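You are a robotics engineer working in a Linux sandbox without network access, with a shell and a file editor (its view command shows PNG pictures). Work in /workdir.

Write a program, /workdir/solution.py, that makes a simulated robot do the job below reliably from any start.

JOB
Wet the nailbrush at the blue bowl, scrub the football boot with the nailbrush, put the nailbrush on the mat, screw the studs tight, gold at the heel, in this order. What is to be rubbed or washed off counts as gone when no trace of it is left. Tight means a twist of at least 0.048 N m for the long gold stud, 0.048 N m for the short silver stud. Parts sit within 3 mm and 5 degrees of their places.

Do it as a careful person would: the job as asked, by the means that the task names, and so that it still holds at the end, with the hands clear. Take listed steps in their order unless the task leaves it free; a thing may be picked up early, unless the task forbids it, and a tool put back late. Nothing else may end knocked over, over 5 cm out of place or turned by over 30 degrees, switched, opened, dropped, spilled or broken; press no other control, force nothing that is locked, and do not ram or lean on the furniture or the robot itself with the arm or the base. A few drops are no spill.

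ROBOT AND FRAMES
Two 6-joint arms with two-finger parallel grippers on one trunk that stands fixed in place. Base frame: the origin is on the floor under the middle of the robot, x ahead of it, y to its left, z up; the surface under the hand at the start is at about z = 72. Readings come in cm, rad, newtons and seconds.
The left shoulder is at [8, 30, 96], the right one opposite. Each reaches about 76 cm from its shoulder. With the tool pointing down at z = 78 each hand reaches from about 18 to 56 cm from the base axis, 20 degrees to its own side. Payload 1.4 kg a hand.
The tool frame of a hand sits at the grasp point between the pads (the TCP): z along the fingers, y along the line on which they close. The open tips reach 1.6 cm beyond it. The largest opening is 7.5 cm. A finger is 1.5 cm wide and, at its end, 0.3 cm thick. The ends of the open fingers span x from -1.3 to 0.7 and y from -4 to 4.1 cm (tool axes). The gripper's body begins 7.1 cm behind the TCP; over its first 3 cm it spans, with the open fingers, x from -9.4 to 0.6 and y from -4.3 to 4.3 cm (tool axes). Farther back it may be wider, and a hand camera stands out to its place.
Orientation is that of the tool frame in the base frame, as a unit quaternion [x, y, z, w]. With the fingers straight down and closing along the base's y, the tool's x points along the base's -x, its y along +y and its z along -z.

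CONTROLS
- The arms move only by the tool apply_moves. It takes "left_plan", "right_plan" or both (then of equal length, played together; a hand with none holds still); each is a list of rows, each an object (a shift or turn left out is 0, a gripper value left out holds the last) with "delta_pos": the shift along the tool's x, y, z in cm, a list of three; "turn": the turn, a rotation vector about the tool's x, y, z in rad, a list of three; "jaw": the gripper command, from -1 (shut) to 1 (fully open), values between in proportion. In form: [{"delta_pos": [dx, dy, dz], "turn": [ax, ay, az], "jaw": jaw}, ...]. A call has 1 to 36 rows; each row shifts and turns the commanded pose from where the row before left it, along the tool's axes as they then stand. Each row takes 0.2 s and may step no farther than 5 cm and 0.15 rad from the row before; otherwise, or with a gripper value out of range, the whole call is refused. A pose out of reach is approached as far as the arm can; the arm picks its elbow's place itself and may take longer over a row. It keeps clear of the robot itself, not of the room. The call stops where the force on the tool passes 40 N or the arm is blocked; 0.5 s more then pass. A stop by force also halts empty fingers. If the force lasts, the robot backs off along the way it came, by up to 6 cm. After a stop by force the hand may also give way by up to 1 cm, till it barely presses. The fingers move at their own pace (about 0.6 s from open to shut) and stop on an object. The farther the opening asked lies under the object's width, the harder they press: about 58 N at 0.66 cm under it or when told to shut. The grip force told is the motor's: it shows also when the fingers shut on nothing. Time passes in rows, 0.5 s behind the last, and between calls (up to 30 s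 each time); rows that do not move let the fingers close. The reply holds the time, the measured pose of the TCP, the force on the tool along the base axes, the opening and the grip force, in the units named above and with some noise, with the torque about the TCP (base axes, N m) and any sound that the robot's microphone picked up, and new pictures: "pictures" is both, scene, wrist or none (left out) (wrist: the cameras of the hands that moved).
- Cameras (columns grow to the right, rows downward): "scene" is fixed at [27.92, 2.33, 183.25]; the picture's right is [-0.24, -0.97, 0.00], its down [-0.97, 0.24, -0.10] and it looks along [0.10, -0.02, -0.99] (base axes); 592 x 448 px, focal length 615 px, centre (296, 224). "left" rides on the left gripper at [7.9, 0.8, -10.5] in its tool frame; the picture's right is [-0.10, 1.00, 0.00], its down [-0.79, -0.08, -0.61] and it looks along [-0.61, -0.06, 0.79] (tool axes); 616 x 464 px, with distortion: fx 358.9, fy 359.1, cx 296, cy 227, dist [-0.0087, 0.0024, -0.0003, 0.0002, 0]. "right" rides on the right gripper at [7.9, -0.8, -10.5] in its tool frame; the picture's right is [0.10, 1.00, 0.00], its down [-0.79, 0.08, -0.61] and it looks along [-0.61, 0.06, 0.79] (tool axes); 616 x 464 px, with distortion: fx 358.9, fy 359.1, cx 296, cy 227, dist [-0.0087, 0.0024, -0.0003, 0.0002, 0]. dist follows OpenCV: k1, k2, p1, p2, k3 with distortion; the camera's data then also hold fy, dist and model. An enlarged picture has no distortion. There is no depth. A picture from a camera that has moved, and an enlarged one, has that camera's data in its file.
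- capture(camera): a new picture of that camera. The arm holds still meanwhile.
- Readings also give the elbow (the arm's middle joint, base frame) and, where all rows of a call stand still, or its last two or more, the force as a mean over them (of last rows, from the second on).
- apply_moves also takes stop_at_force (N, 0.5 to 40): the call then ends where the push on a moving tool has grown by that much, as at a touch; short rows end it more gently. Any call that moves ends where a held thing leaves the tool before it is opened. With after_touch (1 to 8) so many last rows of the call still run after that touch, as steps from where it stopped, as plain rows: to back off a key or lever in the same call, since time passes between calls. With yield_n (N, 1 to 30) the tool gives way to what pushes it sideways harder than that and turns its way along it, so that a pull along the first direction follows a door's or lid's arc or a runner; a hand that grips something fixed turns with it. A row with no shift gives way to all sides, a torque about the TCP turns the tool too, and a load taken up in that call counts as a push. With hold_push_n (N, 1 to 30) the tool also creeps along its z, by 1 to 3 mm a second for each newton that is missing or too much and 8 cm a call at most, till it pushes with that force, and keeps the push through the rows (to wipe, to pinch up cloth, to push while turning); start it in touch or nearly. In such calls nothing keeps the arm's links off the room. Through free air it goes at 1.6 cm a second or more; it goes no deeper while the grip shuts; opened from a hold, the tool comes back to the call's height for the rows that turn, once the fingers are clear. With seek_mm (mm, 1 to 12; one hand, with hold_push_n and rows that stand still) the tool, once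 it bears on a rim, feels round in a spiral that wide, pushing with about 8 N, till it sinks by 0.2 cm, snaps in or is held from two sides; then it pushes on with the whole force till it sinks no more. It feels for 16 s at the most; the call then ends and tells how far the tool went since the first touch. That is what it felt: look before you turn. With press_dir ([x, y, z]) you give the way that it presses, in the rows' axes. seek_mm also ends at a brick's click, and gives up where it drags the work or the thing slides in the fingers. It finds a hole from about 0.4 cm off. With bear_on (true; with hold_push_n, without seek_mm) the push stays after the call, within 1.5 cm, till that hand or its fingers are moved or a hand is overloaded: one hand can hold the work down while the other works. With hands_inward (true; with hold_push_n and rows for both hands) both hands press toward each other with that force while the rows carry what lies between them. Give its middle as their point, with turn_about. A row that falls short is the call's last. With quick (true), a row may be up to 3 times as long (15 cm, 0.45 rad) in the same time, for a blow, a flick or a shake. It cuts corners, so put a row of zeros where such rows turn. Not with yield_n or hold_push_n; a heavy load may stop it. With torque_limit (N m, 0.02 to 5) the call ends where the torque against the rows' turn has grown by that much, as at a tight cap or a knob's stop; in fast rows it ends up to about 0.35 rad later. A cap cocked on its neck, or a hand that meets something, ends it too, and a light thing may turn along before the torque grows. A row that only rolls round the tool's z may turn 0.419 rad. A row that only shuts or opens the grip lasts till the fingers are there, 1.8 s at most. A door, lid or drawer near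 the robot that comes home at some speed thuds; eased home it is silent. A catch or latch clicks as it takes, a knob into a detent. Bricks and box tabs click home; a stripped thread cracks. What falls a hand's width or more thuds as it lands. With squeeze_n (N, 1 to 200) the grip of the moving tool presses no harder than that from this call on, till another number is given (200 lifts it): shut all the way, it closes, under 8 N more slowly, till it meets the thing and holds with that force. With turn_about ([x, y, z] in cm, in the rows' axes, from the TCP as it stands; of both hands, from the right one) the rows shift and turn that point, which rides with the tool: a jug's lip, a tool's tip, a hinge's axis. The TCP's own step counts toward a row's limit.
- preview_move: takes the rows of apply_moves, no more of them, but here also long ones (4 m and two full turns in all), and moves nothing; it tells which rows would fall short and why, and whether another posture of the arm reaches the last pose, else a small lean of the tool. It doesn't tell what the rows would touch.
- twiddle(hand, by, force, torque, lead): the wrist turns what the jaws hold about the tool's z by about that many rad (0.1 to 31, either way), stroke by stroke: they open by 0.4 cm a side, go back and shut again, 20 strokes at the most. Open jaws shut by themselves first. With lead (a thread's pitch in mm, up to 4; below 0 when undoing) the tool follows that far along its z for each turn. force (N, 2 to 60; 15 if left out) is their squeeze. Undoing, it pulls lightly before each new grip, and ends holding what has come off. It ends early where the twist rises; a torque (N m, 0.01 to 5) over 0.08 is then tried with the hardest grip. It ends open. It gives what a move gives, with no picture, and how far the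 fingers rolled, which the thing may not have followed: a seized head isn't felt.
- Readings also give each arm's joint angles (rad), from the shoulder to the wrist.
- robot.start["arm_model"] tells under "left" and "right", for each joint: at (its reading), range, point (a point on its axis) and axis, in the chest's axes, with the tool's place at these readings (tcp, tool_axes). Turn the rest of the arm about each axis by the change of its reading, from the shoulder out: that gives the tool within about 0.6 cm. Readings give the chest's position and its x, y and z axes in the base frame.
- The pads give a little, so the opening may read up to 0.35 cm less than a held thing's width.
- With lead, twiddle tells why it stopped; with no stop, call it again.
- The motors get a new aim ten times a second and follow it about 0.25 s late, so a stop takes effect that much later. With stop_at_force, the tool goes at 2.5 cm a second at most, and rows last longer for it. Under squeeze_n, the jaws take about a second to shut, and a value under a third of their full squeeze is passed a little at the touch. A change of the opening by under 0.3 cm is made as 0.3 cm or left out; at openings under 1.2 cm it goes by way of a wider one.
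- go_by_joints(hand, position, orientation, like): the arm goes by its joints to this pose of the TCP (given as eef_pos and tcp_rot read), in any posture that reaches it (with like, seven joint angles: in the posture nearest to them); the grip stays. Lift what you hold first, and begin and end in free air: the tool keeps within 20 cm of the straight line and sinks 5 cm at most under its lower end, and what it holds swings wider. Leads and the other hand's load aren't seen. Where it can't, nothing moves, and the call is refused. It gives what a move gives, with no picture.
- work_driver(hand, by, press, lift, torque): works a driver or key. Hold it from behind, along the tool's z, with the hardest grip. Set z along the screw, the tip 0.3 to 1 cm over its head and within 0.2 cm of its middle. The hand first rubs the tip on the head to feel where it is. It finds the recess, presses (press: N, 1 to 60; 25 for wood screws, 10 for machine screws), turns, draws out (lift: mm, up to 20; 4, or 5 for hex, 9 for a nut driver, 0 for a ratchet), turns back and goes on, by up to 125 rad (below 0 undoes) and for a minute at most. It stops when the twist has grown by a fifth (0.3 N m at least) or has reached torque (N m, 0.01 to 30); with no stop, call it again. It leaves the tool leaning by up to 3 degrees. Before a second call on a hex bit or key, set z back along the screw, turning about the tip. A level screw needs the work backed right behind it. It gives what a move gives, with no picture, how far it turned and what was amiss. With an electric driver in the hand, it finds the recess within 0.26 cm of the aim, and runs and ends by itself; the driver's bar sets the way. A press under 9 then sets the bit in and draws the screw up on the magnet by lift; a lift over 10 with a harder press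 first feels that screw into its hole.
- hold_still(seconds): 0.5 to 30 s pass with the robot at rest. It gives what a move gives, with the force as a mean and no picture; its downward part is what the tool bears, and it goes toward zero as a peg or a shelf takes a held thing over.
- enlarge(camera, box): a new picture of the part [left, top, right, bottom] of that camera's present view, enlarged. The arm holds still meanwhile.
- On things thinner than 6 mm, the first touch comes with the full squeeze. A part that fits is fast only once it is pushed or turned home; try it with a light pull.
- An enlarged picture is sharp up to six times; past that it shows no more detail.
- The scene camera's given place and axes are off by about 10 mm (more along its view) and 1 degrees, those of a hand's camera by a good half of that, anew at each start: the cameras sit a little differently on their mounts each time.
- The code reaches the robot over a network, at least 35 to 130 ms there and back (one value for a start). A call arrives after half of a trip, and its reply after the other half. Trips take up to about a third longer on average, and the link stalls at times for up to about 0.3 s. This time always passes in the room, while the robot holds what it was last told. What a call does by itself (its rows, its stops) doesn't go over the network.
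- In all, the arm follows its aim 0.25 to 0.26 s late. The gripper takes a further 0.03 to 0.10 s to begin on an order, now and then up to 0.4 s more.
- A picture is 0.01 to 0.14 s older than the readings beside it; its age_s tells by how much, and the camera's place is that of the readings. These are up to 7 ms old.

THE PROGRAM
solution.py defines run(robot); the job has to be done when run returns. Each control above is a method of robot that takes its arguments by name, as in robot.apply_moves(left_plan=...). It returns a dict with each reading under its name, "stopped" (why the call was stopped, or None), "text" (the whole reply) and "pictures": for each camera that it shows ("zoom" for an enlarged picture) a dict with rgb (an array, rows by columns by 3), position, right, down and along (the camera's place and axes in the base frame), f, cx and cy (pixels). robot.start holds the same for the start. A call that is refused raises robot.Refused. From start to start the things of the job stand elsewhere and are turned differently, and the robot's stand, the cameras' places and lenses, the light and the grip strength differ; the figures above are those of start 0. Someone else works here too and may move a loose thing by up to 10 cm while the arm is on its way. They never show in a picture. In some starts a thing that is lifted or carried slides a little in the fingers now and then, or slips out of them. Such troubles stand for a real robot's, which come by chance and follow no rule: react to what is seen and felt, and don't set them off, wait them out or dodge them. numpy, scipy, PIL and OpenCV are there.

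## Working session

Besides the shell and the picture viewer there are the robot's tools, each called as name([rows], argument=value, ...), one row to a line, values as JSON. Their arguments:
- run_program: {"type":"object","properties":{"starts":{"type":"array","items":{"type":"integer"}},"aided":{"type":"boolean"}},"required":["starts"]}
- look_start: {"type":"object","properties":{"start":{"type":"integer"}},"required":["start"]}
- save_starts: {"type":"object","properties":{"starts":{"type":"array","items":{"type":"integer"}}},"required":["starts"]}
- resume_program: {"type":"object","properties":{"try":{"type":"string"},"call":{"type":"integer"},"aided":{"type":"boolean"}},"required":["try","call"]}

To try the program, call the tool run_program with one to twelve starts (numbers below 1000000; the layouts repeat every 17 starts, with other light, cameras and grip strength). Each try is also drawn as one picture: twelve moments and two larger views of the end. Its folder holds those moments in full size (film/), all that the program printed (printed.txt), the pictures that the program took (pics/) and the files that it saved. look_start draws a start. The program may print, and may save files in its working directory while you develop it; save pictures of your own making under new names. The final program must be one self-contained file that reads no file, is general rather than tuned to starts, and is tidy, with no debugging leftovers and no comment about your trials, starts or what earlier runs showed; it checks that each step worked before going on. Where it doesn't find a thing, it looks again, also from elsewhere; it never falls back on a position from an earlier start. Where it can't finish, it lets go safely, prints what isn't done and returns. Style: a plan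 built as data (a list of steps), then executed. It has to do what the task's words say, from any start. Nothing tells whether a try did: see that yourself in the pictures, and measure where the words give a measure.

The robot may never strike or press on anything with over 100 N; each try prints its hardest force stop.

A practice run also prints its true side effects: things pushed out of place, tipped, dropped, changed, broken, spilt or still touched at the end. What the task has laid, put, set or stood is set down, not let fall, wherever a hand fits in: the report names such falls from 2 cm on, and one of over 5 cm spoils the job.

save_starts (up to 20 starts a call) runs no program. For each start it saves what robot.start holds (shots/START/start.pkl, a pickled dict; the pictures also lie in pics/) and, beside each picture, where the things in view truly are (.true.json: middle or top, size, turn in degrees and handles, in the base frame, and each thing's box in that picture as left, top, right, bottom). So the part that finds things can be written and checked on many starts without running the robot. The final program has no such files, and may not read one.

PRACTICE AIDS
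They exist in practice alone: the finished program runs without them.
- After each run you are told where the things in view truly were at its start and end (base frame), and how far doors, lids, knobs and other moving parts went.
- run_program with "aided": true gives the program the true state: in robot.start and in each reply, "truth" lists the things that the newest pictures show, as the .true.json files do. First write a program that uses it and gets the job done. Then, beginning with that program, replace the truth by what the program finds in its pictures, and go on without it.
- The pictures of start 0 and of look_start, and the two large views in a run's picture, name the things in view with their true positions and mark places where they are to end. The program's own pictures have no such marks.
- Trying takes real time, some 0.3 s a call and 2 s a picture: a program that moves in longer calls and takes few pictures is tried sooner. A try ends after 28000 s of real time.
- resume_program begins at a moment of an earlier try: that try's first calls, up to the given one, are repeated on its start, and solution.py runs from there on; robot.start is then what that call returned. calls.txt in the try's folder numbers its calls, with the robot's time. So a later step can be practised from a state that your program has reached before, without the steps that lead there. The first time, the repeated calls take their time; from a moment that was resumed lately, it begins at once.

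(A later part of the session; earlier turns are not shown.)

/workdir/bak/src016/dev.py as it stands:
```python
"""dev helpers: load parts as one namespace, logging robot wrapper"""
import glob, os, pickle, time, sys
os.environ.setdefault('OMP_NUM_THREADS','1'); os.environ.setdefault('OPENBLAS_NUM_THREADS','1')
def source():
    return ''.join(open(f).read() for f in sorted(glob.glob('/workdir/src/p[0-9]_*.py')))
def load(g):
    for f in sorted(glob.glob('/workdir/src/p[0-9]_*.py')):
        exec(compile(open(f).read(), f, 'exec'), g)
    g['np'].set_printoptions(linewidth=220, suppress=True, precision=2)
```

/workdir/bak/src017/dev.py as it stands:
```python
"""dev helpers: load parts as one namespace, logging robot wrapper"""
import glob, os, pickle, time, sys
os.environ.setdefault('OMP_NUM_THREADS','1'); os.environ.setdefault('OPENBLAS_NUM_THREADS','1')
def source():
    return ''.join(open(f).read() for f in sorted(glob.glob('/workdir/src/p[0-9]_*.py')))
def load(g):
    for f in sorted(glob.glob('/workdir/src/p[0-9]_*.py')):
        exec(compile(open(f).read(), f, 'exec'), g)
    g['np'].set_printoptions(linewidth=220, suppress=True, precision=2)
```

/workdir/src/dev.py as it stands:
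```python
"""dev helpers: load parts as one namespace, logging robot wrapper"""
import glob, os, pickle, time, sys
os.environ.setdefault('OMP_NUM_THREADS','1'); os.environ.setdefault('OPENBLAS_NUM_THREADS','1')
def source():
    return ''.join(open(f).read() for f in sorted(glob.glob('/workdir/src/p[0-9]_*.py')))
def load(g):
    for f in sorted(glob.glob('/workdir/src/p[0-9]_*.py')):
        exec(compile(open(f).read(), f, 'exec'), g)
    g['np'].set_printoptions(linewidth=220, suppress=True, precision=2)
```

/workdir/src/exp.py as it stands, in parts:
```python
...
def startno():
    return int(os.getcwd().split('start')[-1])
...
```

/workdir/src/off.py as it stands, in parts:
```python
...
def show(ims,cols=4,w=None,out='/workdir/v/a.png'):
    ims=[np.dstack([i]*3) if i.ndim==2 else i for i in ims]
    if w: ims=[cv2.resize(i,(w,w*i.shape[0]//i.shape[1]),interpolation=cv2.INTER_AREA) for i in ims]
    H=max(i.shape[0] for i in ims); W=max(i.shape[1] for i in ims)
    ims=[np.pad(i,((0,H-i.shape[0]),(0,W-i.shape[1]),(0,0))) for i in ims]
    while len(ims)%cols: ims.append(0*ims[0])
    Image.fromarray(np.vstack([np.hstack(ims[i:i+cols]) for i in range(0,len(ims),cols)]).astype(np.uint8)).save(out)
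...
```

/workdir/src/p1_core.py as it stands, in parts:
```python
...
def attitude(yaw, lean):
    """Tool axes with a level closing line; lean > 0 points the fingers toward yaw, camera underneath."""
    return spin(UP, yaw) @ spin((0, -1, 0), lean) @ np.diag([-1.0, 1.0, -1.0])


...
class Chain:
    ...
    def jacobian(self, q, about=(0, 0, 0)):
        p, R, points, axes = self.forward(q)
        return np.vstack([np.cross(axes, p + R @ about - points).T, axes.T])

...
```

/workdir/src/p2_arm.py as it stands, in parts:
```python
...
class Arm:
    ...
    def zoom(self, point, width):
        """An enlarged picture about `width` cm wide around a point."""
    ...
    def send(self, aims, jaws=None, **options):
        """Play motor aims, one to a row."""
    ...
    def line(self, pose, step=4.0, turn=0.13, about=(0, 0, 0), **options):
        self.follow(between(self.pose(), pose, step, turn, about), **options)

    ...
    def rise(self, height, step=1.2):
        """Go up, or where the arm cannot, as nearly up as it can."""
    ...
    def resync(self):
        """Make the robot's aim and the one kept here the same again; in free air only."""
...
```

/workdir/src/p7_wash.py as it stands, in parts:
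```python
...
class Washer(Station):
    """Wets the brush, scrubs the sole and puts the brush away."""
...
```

```bash
cd /workdir; for n in 0 1 2 4 6 7 9 10 11 13 15 16; do echo "== $n: $(grep -o 'MUD [0-9.]*' runs/018_start$n/log.txt | cut -c5- | head -14| tr '\n' ' ') | tone $(grep -o 'tone [0-9.]*' runs/018_start$n/log.txt | cut -c6- | head -6 | tr '\n' ' ') $(grep DONE runs/018_start$n/log.txt)"; grep "TROUBLE\|RESYNC\|    !" runs/018_start$n/log.txt | cut -c1-190 | head -6; done
```

```text
== 0: 53.0 3.6 0.0 0.1  | tone 0.68 0.47  DONE cpu 20
== 1: 52.3 5.0 3.0 0.0 0.0  | tone 0.70 0.52  DONE cpu 22
== 2: 53.0 6.3 5.8 2.7 0.0 0.0  | tone 0.67 0.47  DONE cpu 21
== 4: 56.5 5.0 3.0 0.0 0.0  | tone 0.87 0.58  DONE cpu 17
== 6: 47.7 10.7 3.3 2.2 0.0 0.0  | tone 0.66 0.40  DONE cpu 23
   RESYNC left aim [-0.06  0.51  1.    1.17  1.38 -0.24] q [-0.06  0.48  1.08  1.13  1.39 -0.23]
== 7: 51.6 10.2 7.7 2.8 2.4 4.2 2.9  | tone 0.74 0.49  
    ! 176 apply_moves stopped in row 12 (left hand): the held thing left the tool; the commanded pose is now the measured one heard: thud / stopped in row 12 (left hand): the held thing left
TROUBLE scrub stopped in row 12 (left hand): the held thing left the tool; the commanded pose is now the measured one ['scrub', 'wet_brush', 'hold_brush', 'set_brush', 'travel', 'send']
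TROUBLE scrub the brush left the hand ['scrub', 'hold_brush', 'feel_brush']
TROUBLE scrub the brush cannot be taken ['scrub', 'hold_brush']
TROUBLE scrub the brush cannot be taken ['scrub', 'hold_brush']
== 9: 54.7 55.0  | tone 0.57 0.36  
TROUBLE scrub the right arm cannot reach there ['scrub', 'hold_brush', 'set_brush', 'line', 'follow', 'aims']
TROUBLE scrub the left arm cannot reach there ['scrub', 'scrub_round', 'follow', 'aims']
TROUBLE scrub the left arm cannot reach there ['scrub', 'scrub_round', 'follow', 'aims']
TROUBLE scrub there is no place to pass the brush on ['scrub', 'hold_brush']
== 10: 53.2 38.9 0.0 0.0  | tone 0.57 0.39  DONE cpu 21
TROUBLE stow_brush the brush is not on the mat ['stow_brush']
== 11: 52.9 4.3 0.1 0.2 0.3 0.3 1.2 3.9 0.9 0.7 1.2 2.4 3.9 5.4  | tone 0.86 0.66 0.39 0.35 0.35 0.34  
   RESYNC left aim [ 0.46  0.71  1.16  0.8   0.91 -0.97] q [ 0.48  0.65  1.25  0.77  0.94 -0.93]
TROUBLE scrub some mud is left ['scrub']
TROUBLE scrub some mud is left ['scrub']
   RESYNC left aim [ 0.58  0.56  1.24  1.37  1.7  -0.82] q [ 0.6   0.52  1.32  1.33  1.68 -0.8 ]
TROUBLE scrub some mud is left ['scrub']
   RESYNC left aim [ 0.55  0.54  0.76  1.49  1.48 -0.24] q [ 0.55  0.54  0.73  1.44  1.49 -0.23]
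== 13: 51.6 20.5 4.8 5.0 2.8 3.5 3.8 3.2 0.0 0.0  | tone 0.62 0.39  DONE cpu 29
TROUBLE scrub the brush is not where it was ['scrub', 'hold_brush', 'take_brush']
TROUBLE scrub the left arm cannot reach there ['scrub', 'scrub_round', 'travel']
== 15: 52.3 3.3 0.0 0.0  | tone 0.86 0.63  DONE cpu 29
== 16: 54.1 4.2 2.0 2.5 2.5 1.9 2.1 2.0 1.6 2.5 2.1 2.5 2.1 2.0  | tone 0.71 0.50 0.64 0.62 0.63 0.64  
TROUBLE scrub some mud is left ['scrub']
TROUBLE scrub some mud is left ['scrub']
TROUBLE scrub some mud is left ['scrub']
TROUBLE scrub some mud is left ['scrub']
```

```bash
cd /workdir; for n in 16 11 13; do ls runs/018_start$n/pics/*zoom.png | wc -l; done; f() { ls runs/018_start$1/pics/*zoom.png | sed -n $2p; }; python3 - <<'E'
exec(open('/workdir/src/off.py').read())
ims=[]
for n,idx in ((16,[-36,-35,-2,-1]),(11,[-36,-35,-2,-1]),(13,[-10,-9,-8,-7])):
    fs=sorted(glob.glob('runs/018_start%d/pics/*zoom.png'%n))
    for i in idx:
        im=np.array(Image.open(fs[i]).convert('RGB')).astype(np.float32); m=np.percentile(im.mean(2),97)
        ims.append(np.clip((im/m-.55)/.5,0,1)*255)
show(ims,4,400)
E
```

```text
62
60
26
```

View /workdir/v/a.png

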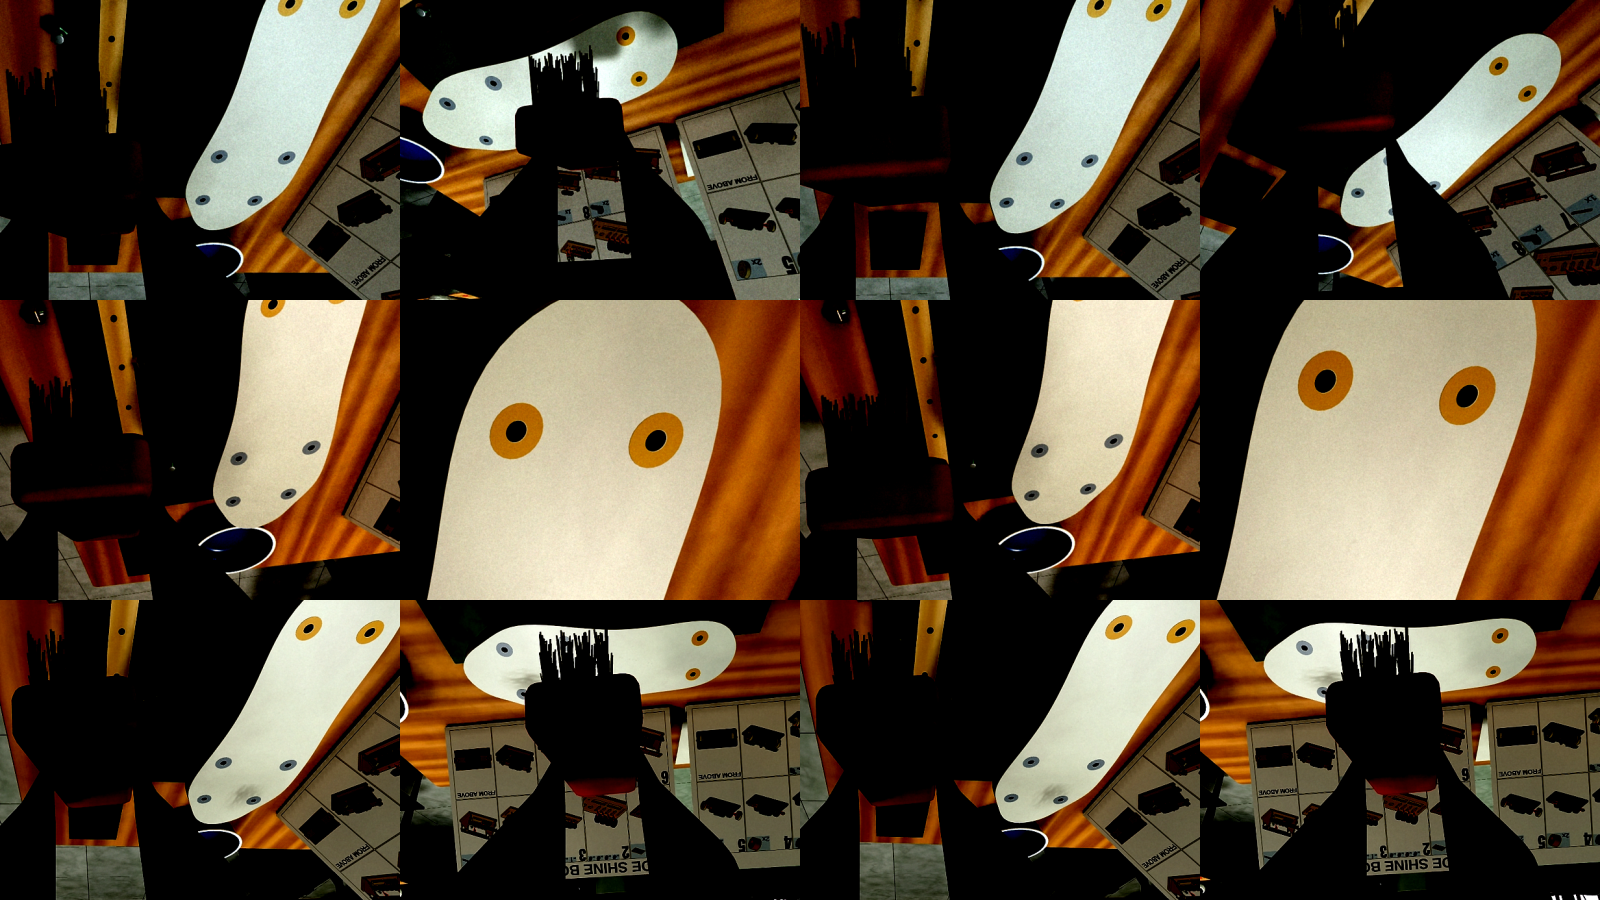

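```bash
cd /workdir; grep -v "bowl\|tone" runs/018_start7/log.txt | cut -c1-140 | awk '/fit/{split($0,a,"moved"); if (NR<20) next} {print}' | sed -n '8,70p' | sed 's/  */ /g' | cut -c1-125 | tail -42; echo; grep -B6 -A8 TROUBLE runs/018_start10/log.txt | cut -c1-130 | head -12;  grep -B5 -A2 "not where" runs/018_start13/log.txt | cut -c1-130
```

```text
t209 #110 scrub_round left 1.5
 fit 26 brush 0.46 [48.56 19.7 90.46] y-3 t3.2 moved [-0. -0.01 0.02] truth [49.0, 19.1, 90.0] y176.0 t12
 fit 27 brush 0.52 [48.55 19.7 90.54] y-3 t2.9 moved [ 1.21 -0.08 0.6 ] truth [49.0, 19.1, 90.0] y176.0 t12
 fit 28 brush 0.45 [49.05 20.06 91.11] y-3 t1.8 moved [-0.01 -0.02 0. ] truth [49.5, 19.5, 90.6] y178.0 t11
 fit 29 brush 0.51 [49.01 20.06 90.86] y-3 t4.6 moved [ 1.27 -0.08 0.31] truth [49.5, 19.5, 90.6] y178.0 t11
MUD 7.7 truth [50.1, 18.9, 82.0] y-90.0 t0
t258 #122 scrub_round left 1.8
 fit 30 brush 0.50 [48.54 19.71 90.49] y-3 t3.5 moved [-0. -0.02 0.02] truth [49.1, 19.1, 90.2] y177.0 t10
 fit 31 brush 0.55 [48.35 19.71 90.12] y-3 t9.4 moved [ 1.22 -0.08 0.14] truth [49.1, 19.1, 90.2] y177.0 t10
 fit 32 brush 0.57 [48.77 19.83 90.39] y-3 t4.6 moved [-0.06 -0.01 -0.04] truth [49.5, 19.2, 90.4] y177.0 t5
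MUD 2.8 truth [50.1, 18.7, 82.0] y-90.0 t0
t306 #134 scrub_round left 1.8
 fit 33 brush 0.57 [48.6 19.88 90.43] y-3 t4.2 moved [-0. -0.02 -0. ] truth [49.3, 19.3, 90.5] y177.0 t5
 fit 34 brush 0.56 [48.81 19.56 90.55] y-3 t4.3 moved [-0.06 -0. -0.03] truth [49.5, 19.0, 90.5] y177.0 t5
MUD 2.4 truth [50.1, 18.6, 82.0] y-90.0 t0
t355 #146 scrub_round left 2.1
 fit 35 brush 0.56 [48.59 19.86 90.2 ] y-3 t4.1 moved [ 0. -0.01 -0. ] truth [49.3, 19.2, 90.2] y177.0 t5
 fit 36 brush 0.58 [48.88 19.72 90.28] y-3 t4.6 moved [ 0.02 -0. -0.01] truth [49.6, 19.3, 90.3] y177.0 t6
MUD 4.2 truth [50.1, 18.5, 82.0] y-90.0 t0
t403 #158 scrub_round left 2.1
 fit 37 brush 0.59 [48.45 19.76 90.14] y-3 t4.4 moved [-0. -0. -0.01] truth [49.2, 19.2, 90.1] y176.0 t5
 fit 38 brush 0.58 [48.92 19.88 90.58] y-3 t4.9 moved [-0.04 0. -0.02] truth [49.6, 19.3, 90.5] y177.0 t6
MUD 2.9 truth [50.1, 18.4, 82.0] y-91.0 t0
t453 #170 wet_brush
t462 #173 hold_brush right dip
 fit 40 brush 0.64 [15.12 56.83 97.03] y71 t42.1 moved [-0. 0. -0.01] truth [16.6, 56.3, 96.8] y-111.0 t43
t468 #175 set_brush left
 ! 176 apply_moves stopped in row 12 (left hand): the held thing left the tool; the commanded pose is now the measured one he
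TROUBLE scrub stopped in row 12 (left hand): the held thing left the tool; the commanded pose is now the measured one ['scrub
t474 #178 hold_brush left scrub
TROUBLE scrub the brush left the hand ['scrub', 'hold_brush', 'feel_brush']
t474 #179 hold_brush left scrub
t476 #180 locate left brush
 fit 41 brush 0.36 [39.17 44.09 73.06] y-26 t0.0 moved [-0.37 0.03 -1.09] truth [39.8, 42.3, 74.4] y-31.0 t89
t491 #187 locate left brush
 fit 42 brush 0.40 [38.29 43.41 73.02] y-30 t0.0 moved [-0.08 -0.68 -0.83] truth [39.8, 42.3, 74.4] y-31.0 t89
t496 #190 locate left brush
 fit 43 brush 0.37 [38.33 43.41 72.89] y-30 t0.0 moved [-0.37 -0.4 -0.96] truth [39.8, 42.3, 74.4] y-31.0 t89
t499 #193 locate left brush
 fit 44 brush 0.39 [38.33 43.49 72.95] y-30 t0.0 moved [-0.4 -0.32 -0.9 ] truth [39.8, 42.3, 74.4] y-31.0 t89
TROUBLE scrub the brush cannot be taken ['scrub', 'hold_brush']
t501 #195 hold_brush left scrub

   fit 29 brush 0.52 [47.85 16.73 95.08] y-60 t38.2 moved [-0.01  0.02 -0.02] truth [48.2, 16.8, 95.2] y120.0 t38
t263 #120 locate left mat
t266 #122 set_brush left
   fit 30 brush 0.57 [ 46.08 -22.36  76.89] y-30 t0.5 moved [-0.01  0.    0.01] truth [46.0, -21.9, 76.3] y150.0 t1
t278 #129 locate left brush
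   fit 31 brush 0.43 [ 48.32 -24.3   72.58] y-29 t0.0 moved [ 1.05 -1.54 -1.27] truth [46.3, -22.2, 74.1] y150.0 t0
TROUBLE stow_brush the brush is not on the mat ['stow_brush']
t280 #131 stow_brush
t280 #131 hold_brush right stow
t281 #132 locate right brush
   fit 32 brush 0.56 [ 45.46 -22.19  74.24] y-29 t0.0 moved [-0.06  0.11  0.39] truth [46.3, -22.2, 74.1] y150.0 t0
t294 #135 take_brush right
t99 #67 locate left brush
   fit 15 brush 0.51 [ 46.51 -10.53  76.4 ] y-90 t0.1 moved [-0.03  1.89  2.25] truth [47.0, -12.0, 74.1] y-91.0 t0
t111 #70 take_brush left
   fit 16 brush 0.41 [47.46 -9.7  77.09] y-90 t0.1 moved [0.94 0.83 0.69] truth [47.0, -12.0, 74.1] y-91.0 t0
   fit 17 brush 0.32 [47.59 -8.41 77.23] y-91 t0.1 moved [0.13 1.3  0.14] truth [47.0, -12.0, 74.1] y-91.0 t0
TROUBLE scrub the brush is not where it was ['scrub', 'hold_brush', 'take_brush']
t115 #74 hold_brush left scrub
t116 #75 locate left brush
```

View /workdir/runs/018_start7/film.png

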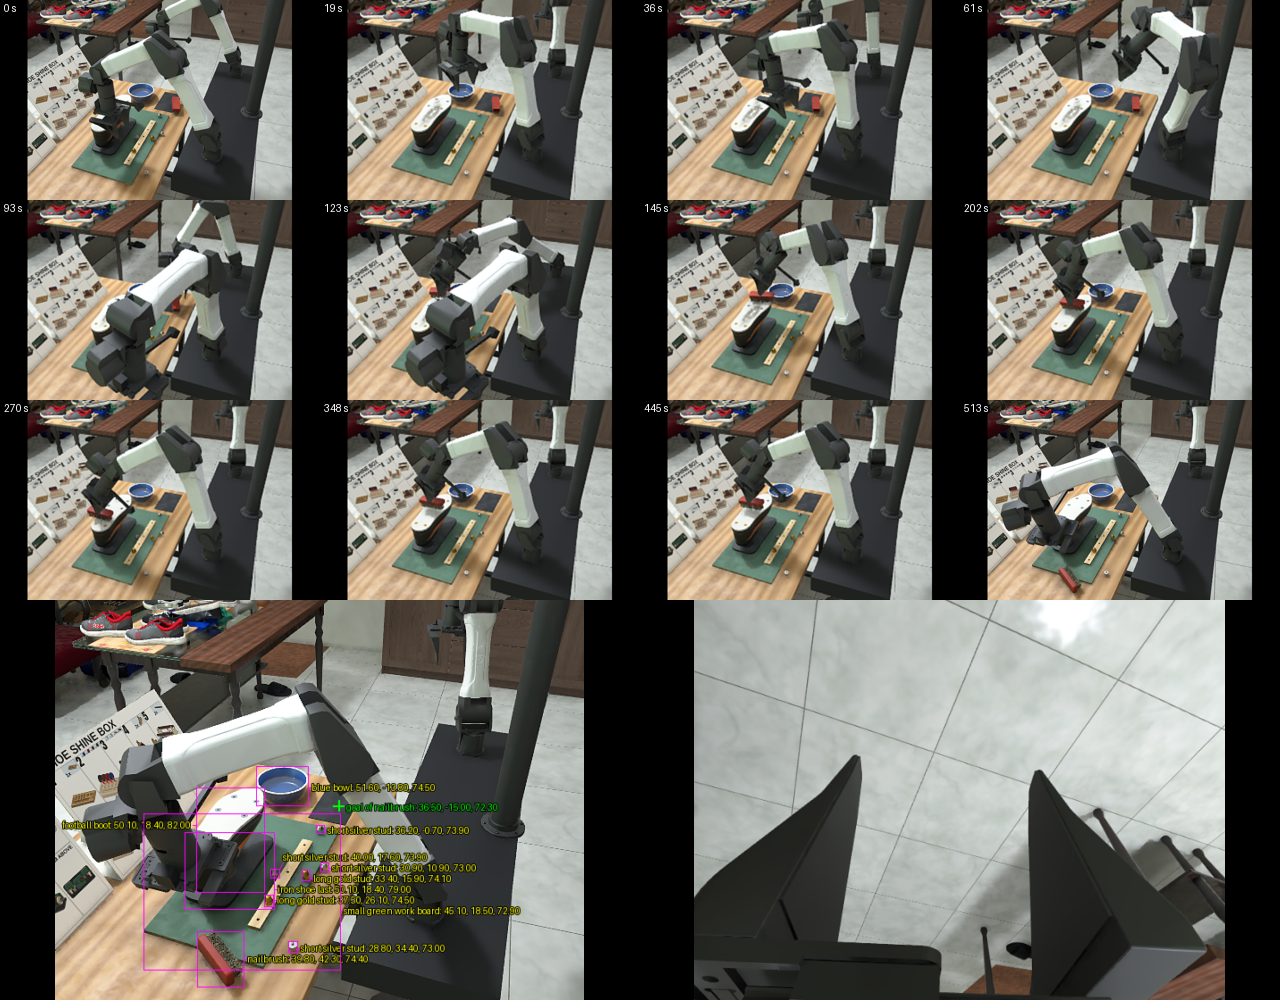

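```bash
cd /workdir
cat > solution.py <<'E'
import sys; sys.path.insert(0,'/workdir/src')
import dev,pickle,time; dev.load(globals()); exec(open('/workdir/src/exp.py').read())
@guard
def run(robot):
    J=Washer(robot); L=J.left; rng=np.random.default_rng(startno()); D=[]
    L.rise(12,4); L.resync(); q0=L.q.copy()
    for i in range(40):
        L.send(list(np.linspace(L.aim,q0+rng.uniform(-.12,.12,6),4)[1:])+[])
        L.send([L.aim]*3)
        W=np.r_[L.force/100,L.reply['left_moment']]
        D.append((L.aim-L.q,L.chain.jacobian(L.q).T@W))
    pickle.dump(D,open('d.pkl','wb'))
E
```

```text
(no output)
```

run_program(starts=[1], aided=true)

```text
start 1: the program ran to its end; ended at 101 s after 82 calls; force stops 0; side effects: none; picture: runs/019_start1/film.png
truly, at the start (base frame, cm): nailbrush middle [31.9, -20.1, 74.1], turned 90.0 degrees; blue bowl middle [54.4, -24.8, 74.5], turned -122.0 degrees; football boot middle [50.0, 14.0, 82.0], turned -90.0 degrees; mat top [36.5, -20.0, 72.3], turned -90.0 degrees; long gold stud middle [32.5, 24.6, 74.1], turned -175.0 degrees; long gold stud middle [32.5, 12.6, 74.1], turned -98.0 degrees; short silver stud middle [42.7, 31.4, 73.9], turned 116.0 degrees; short silver stud middle [40.4, 21.9, 73.9], turned 146.0 degrees; short silver stud middle [32.6, 3.8, 73.9], turned 123.0 degrees; short silver stud middle [43.1, -1.1, 73.9], turned 108.0 degrees; iron shoe last middle [50.0, 14.0, 79.0], turned -90.0 degrees; small green work board middle [45.0, 14.0, 72.9], turned -90.0 degrees
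truly, at the end (base frame, cm): nailbrush middle [31.9, -20.1, 74.1], turned 90.0 degrees; blue bowl middle [54.4, -24.8, 74.5], turned -122.0 degrees; football boot middle [50.0, 14.0, 82.0], turned -90.0 degrees; mat top [36.5, -20.0, 72.3], turned -90.0 degrees; long gold stud middle [32.5, 24.6, 74.1], turned -175.0 degrees; long gold stud middle [32.5, 12.6, 74.1], turned -98.0 degrees; short silver stud middle [42.7, 31.4, 73.9], turned 116.0 degrees; short silver stud middle [40.4, 21.9, 73.9], turned 146.0 degrees; short silver stud middle [32.6, 3.8, 73.9], turned 123.0 degrees; short silver stud middle [43.1, -1.1, 73.9], turned 108.0 degrees; iron shoe last middle [50.0, 14.0, 79.0], turned -90.0 degrees; small green work board middle [45.0, 14.0, 72.9], turned -90.0 degrees
```

```bash
cd /workdir; python3 - <<'E'
import pickle,numpy as np
np.set_printoptions(precision=3,suppress=True)
D=np.array(pickle.load(open('runs/019_start1/d.pkl','rb')))
for j in range(6):
    x,y=D[:,0,j],D[:,1,j]; a=np.polyfit(x,y,1); print(j,a,'corr %.2f'%np.corrcoef(x,y)[0,1],'range',x.min().round(4),x.max().round(4))
E
```

```text
0 [-27.967  -0.03 ] corr -0.79 range -0.0137 0.0072
1 [15.816 -0.99 ] corr 0.42 range 0.0414 0.0885
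2 [-30.782  -2.085] corr -0.53 range -0.1008 -0.0337
3 [-5.194  0.388] corr -0.08 range 0.0506 0.0935
4 [-4.548 -0.104] corr -0.48 range -0.0444 -0.0042
5 [-4.164 -0.038] corr -0.70 range -0.0256 0.0074
```

```bash
cd /workdir; python3 - <<'E'
s=open('solution.py').read()
s=s.replace("L.rise(12,4); L.resync(); q0=L.q.copy()","L.rise(8,4); L.line((np.array([45,30,100.]),attitude(0,.7))); L.resync(); q0=L.q.copy(); log(q0,L.chain.range)").replace('range(40)','range(30)')
open('solution.py','w').write(s)
E
```

```text
(no output)
```

run_program(starts=[1], aided=true)

```text
start 1: the program ran to its end; ended at 78 s after 63 calls; force stops 0; side effects: none; picture: runs/020_start1/film.png
truly, at the start (base frame, cm): nailbrush middle [31.9, -20.1, 74.1], turned 90.0 degrees; blue bowl middle [54.4, -24.8, 74.5], turned -122.0 degrees; football boot middle [50.0, 14.0, 82.0], turned -90.0 degrees; mat top [36.5, -20.0, 72.3], turned -90.0 degrees; long gold stud middle [32.5, 24.6, 74.1], turned -175.0 degrees; long gold stud middle [32.5, 12.6, 74.1], turned -98.0 degrees; short silver stud middle [42.7, 31.4, 73.9], turned 116.0 degrees; short silver stud middle [40.4, 21.9, 73.9], turned 146.0 degrees; short silver stud middle [32.6, 3.8, 73.9], turned 123.0 degrees; short silver stud middle [43.1, -1.1, 73.9], turned 108.0 degrees; iron shoe last middle [50.0, 14.0, 79.0], turned -90.0 degrees; small green work board middle [45.0, 14.0, 72.9], turned -90.0 degrees
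truly, at the end (base frame, cm): nailbrush middle [31.9, -20.1, 74.1], turned 90.0 degrees; blue bowl middle [54.4, -24.8, 74.5], turned -122.0 degrees; football boot middle [50.0, 14.0, 82.0], turned -90.0 degrees; mat top [36.5, -20.0, 72.3], turned -90.0 degrees; long gold stud middle [32.5, 24.6, 74.1], turned -175.0 degrees; long gold stud middle [32.5, 12.6, 74.1], turned -98.0 degrees; short silver stud middle [42.7, 31.4, 73.9], turned 116.0 degrees; short silver stud middle [40.4, 21.9, 73.9], turned 146.0 degrees; short silver stud middle [32.6, 3.8, 73.9], turned 123.0 degrees; short silver stud middle [43.1, -1.1, 73.9], turned 108.0 degrees; iron shoe last middle [50.0, 14.0, 79.0], turned -90.0 degrees; small green work board middle [45.0, 14.0, 72.9], turned -90.0 degrees; leaflet middle [80.9, 48.5, 85.3], turned -90.0 degrees
```

```bash
cd /workdir; cat runs/020_start1/log.txt; python3 - <<'E'
import pickle,numpy as np
np.set_printoptions(precision=3,suppress=True)
D=np.array(pickle.load(open('runs/020_start1/d.pkl','rb')))
for j in range(6):
    x,y=D[:,0,j],D[:,1,j]; a=np.polyfit(x,y,1); print(j,a,'corr %.2f'%np.corrcoef(x,y)[0,1],'range',x.min().round(4),x.max().round(4),'res %.3f'%(y-np.polyval(a,x)).std())
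E
```

```text
[-0.   -0.01  1.87  0.59  1.57  0.  ] [[-2.58  3.02]
 [-1.54  2.06]
 [ 0.03  3.05]
 [-1.54  1.54]
 [ 0.03  3.11]
 [-2.06  2.06]]
0 [-36.378   0.036] corr -0.86 range -0.0133 0.0109 res 0.142
1 [-0.93   0.108] corr -0.02 range -0.0229 0.0196 res 0.567
2 [-70.123   0.011] corr -0.92 range -0.0282 0.0198 res 0.436
3 [-5.496  0.075] corr -0.13 range -0.0252 0.0236 res 0.706
4 [-3.626 -0.023] corr -0.27 range -0.0129 0.0158 res 0.120
5 [-4.617  0.005] corr -0.63 range -0.018 0.0153 res 0.050
```

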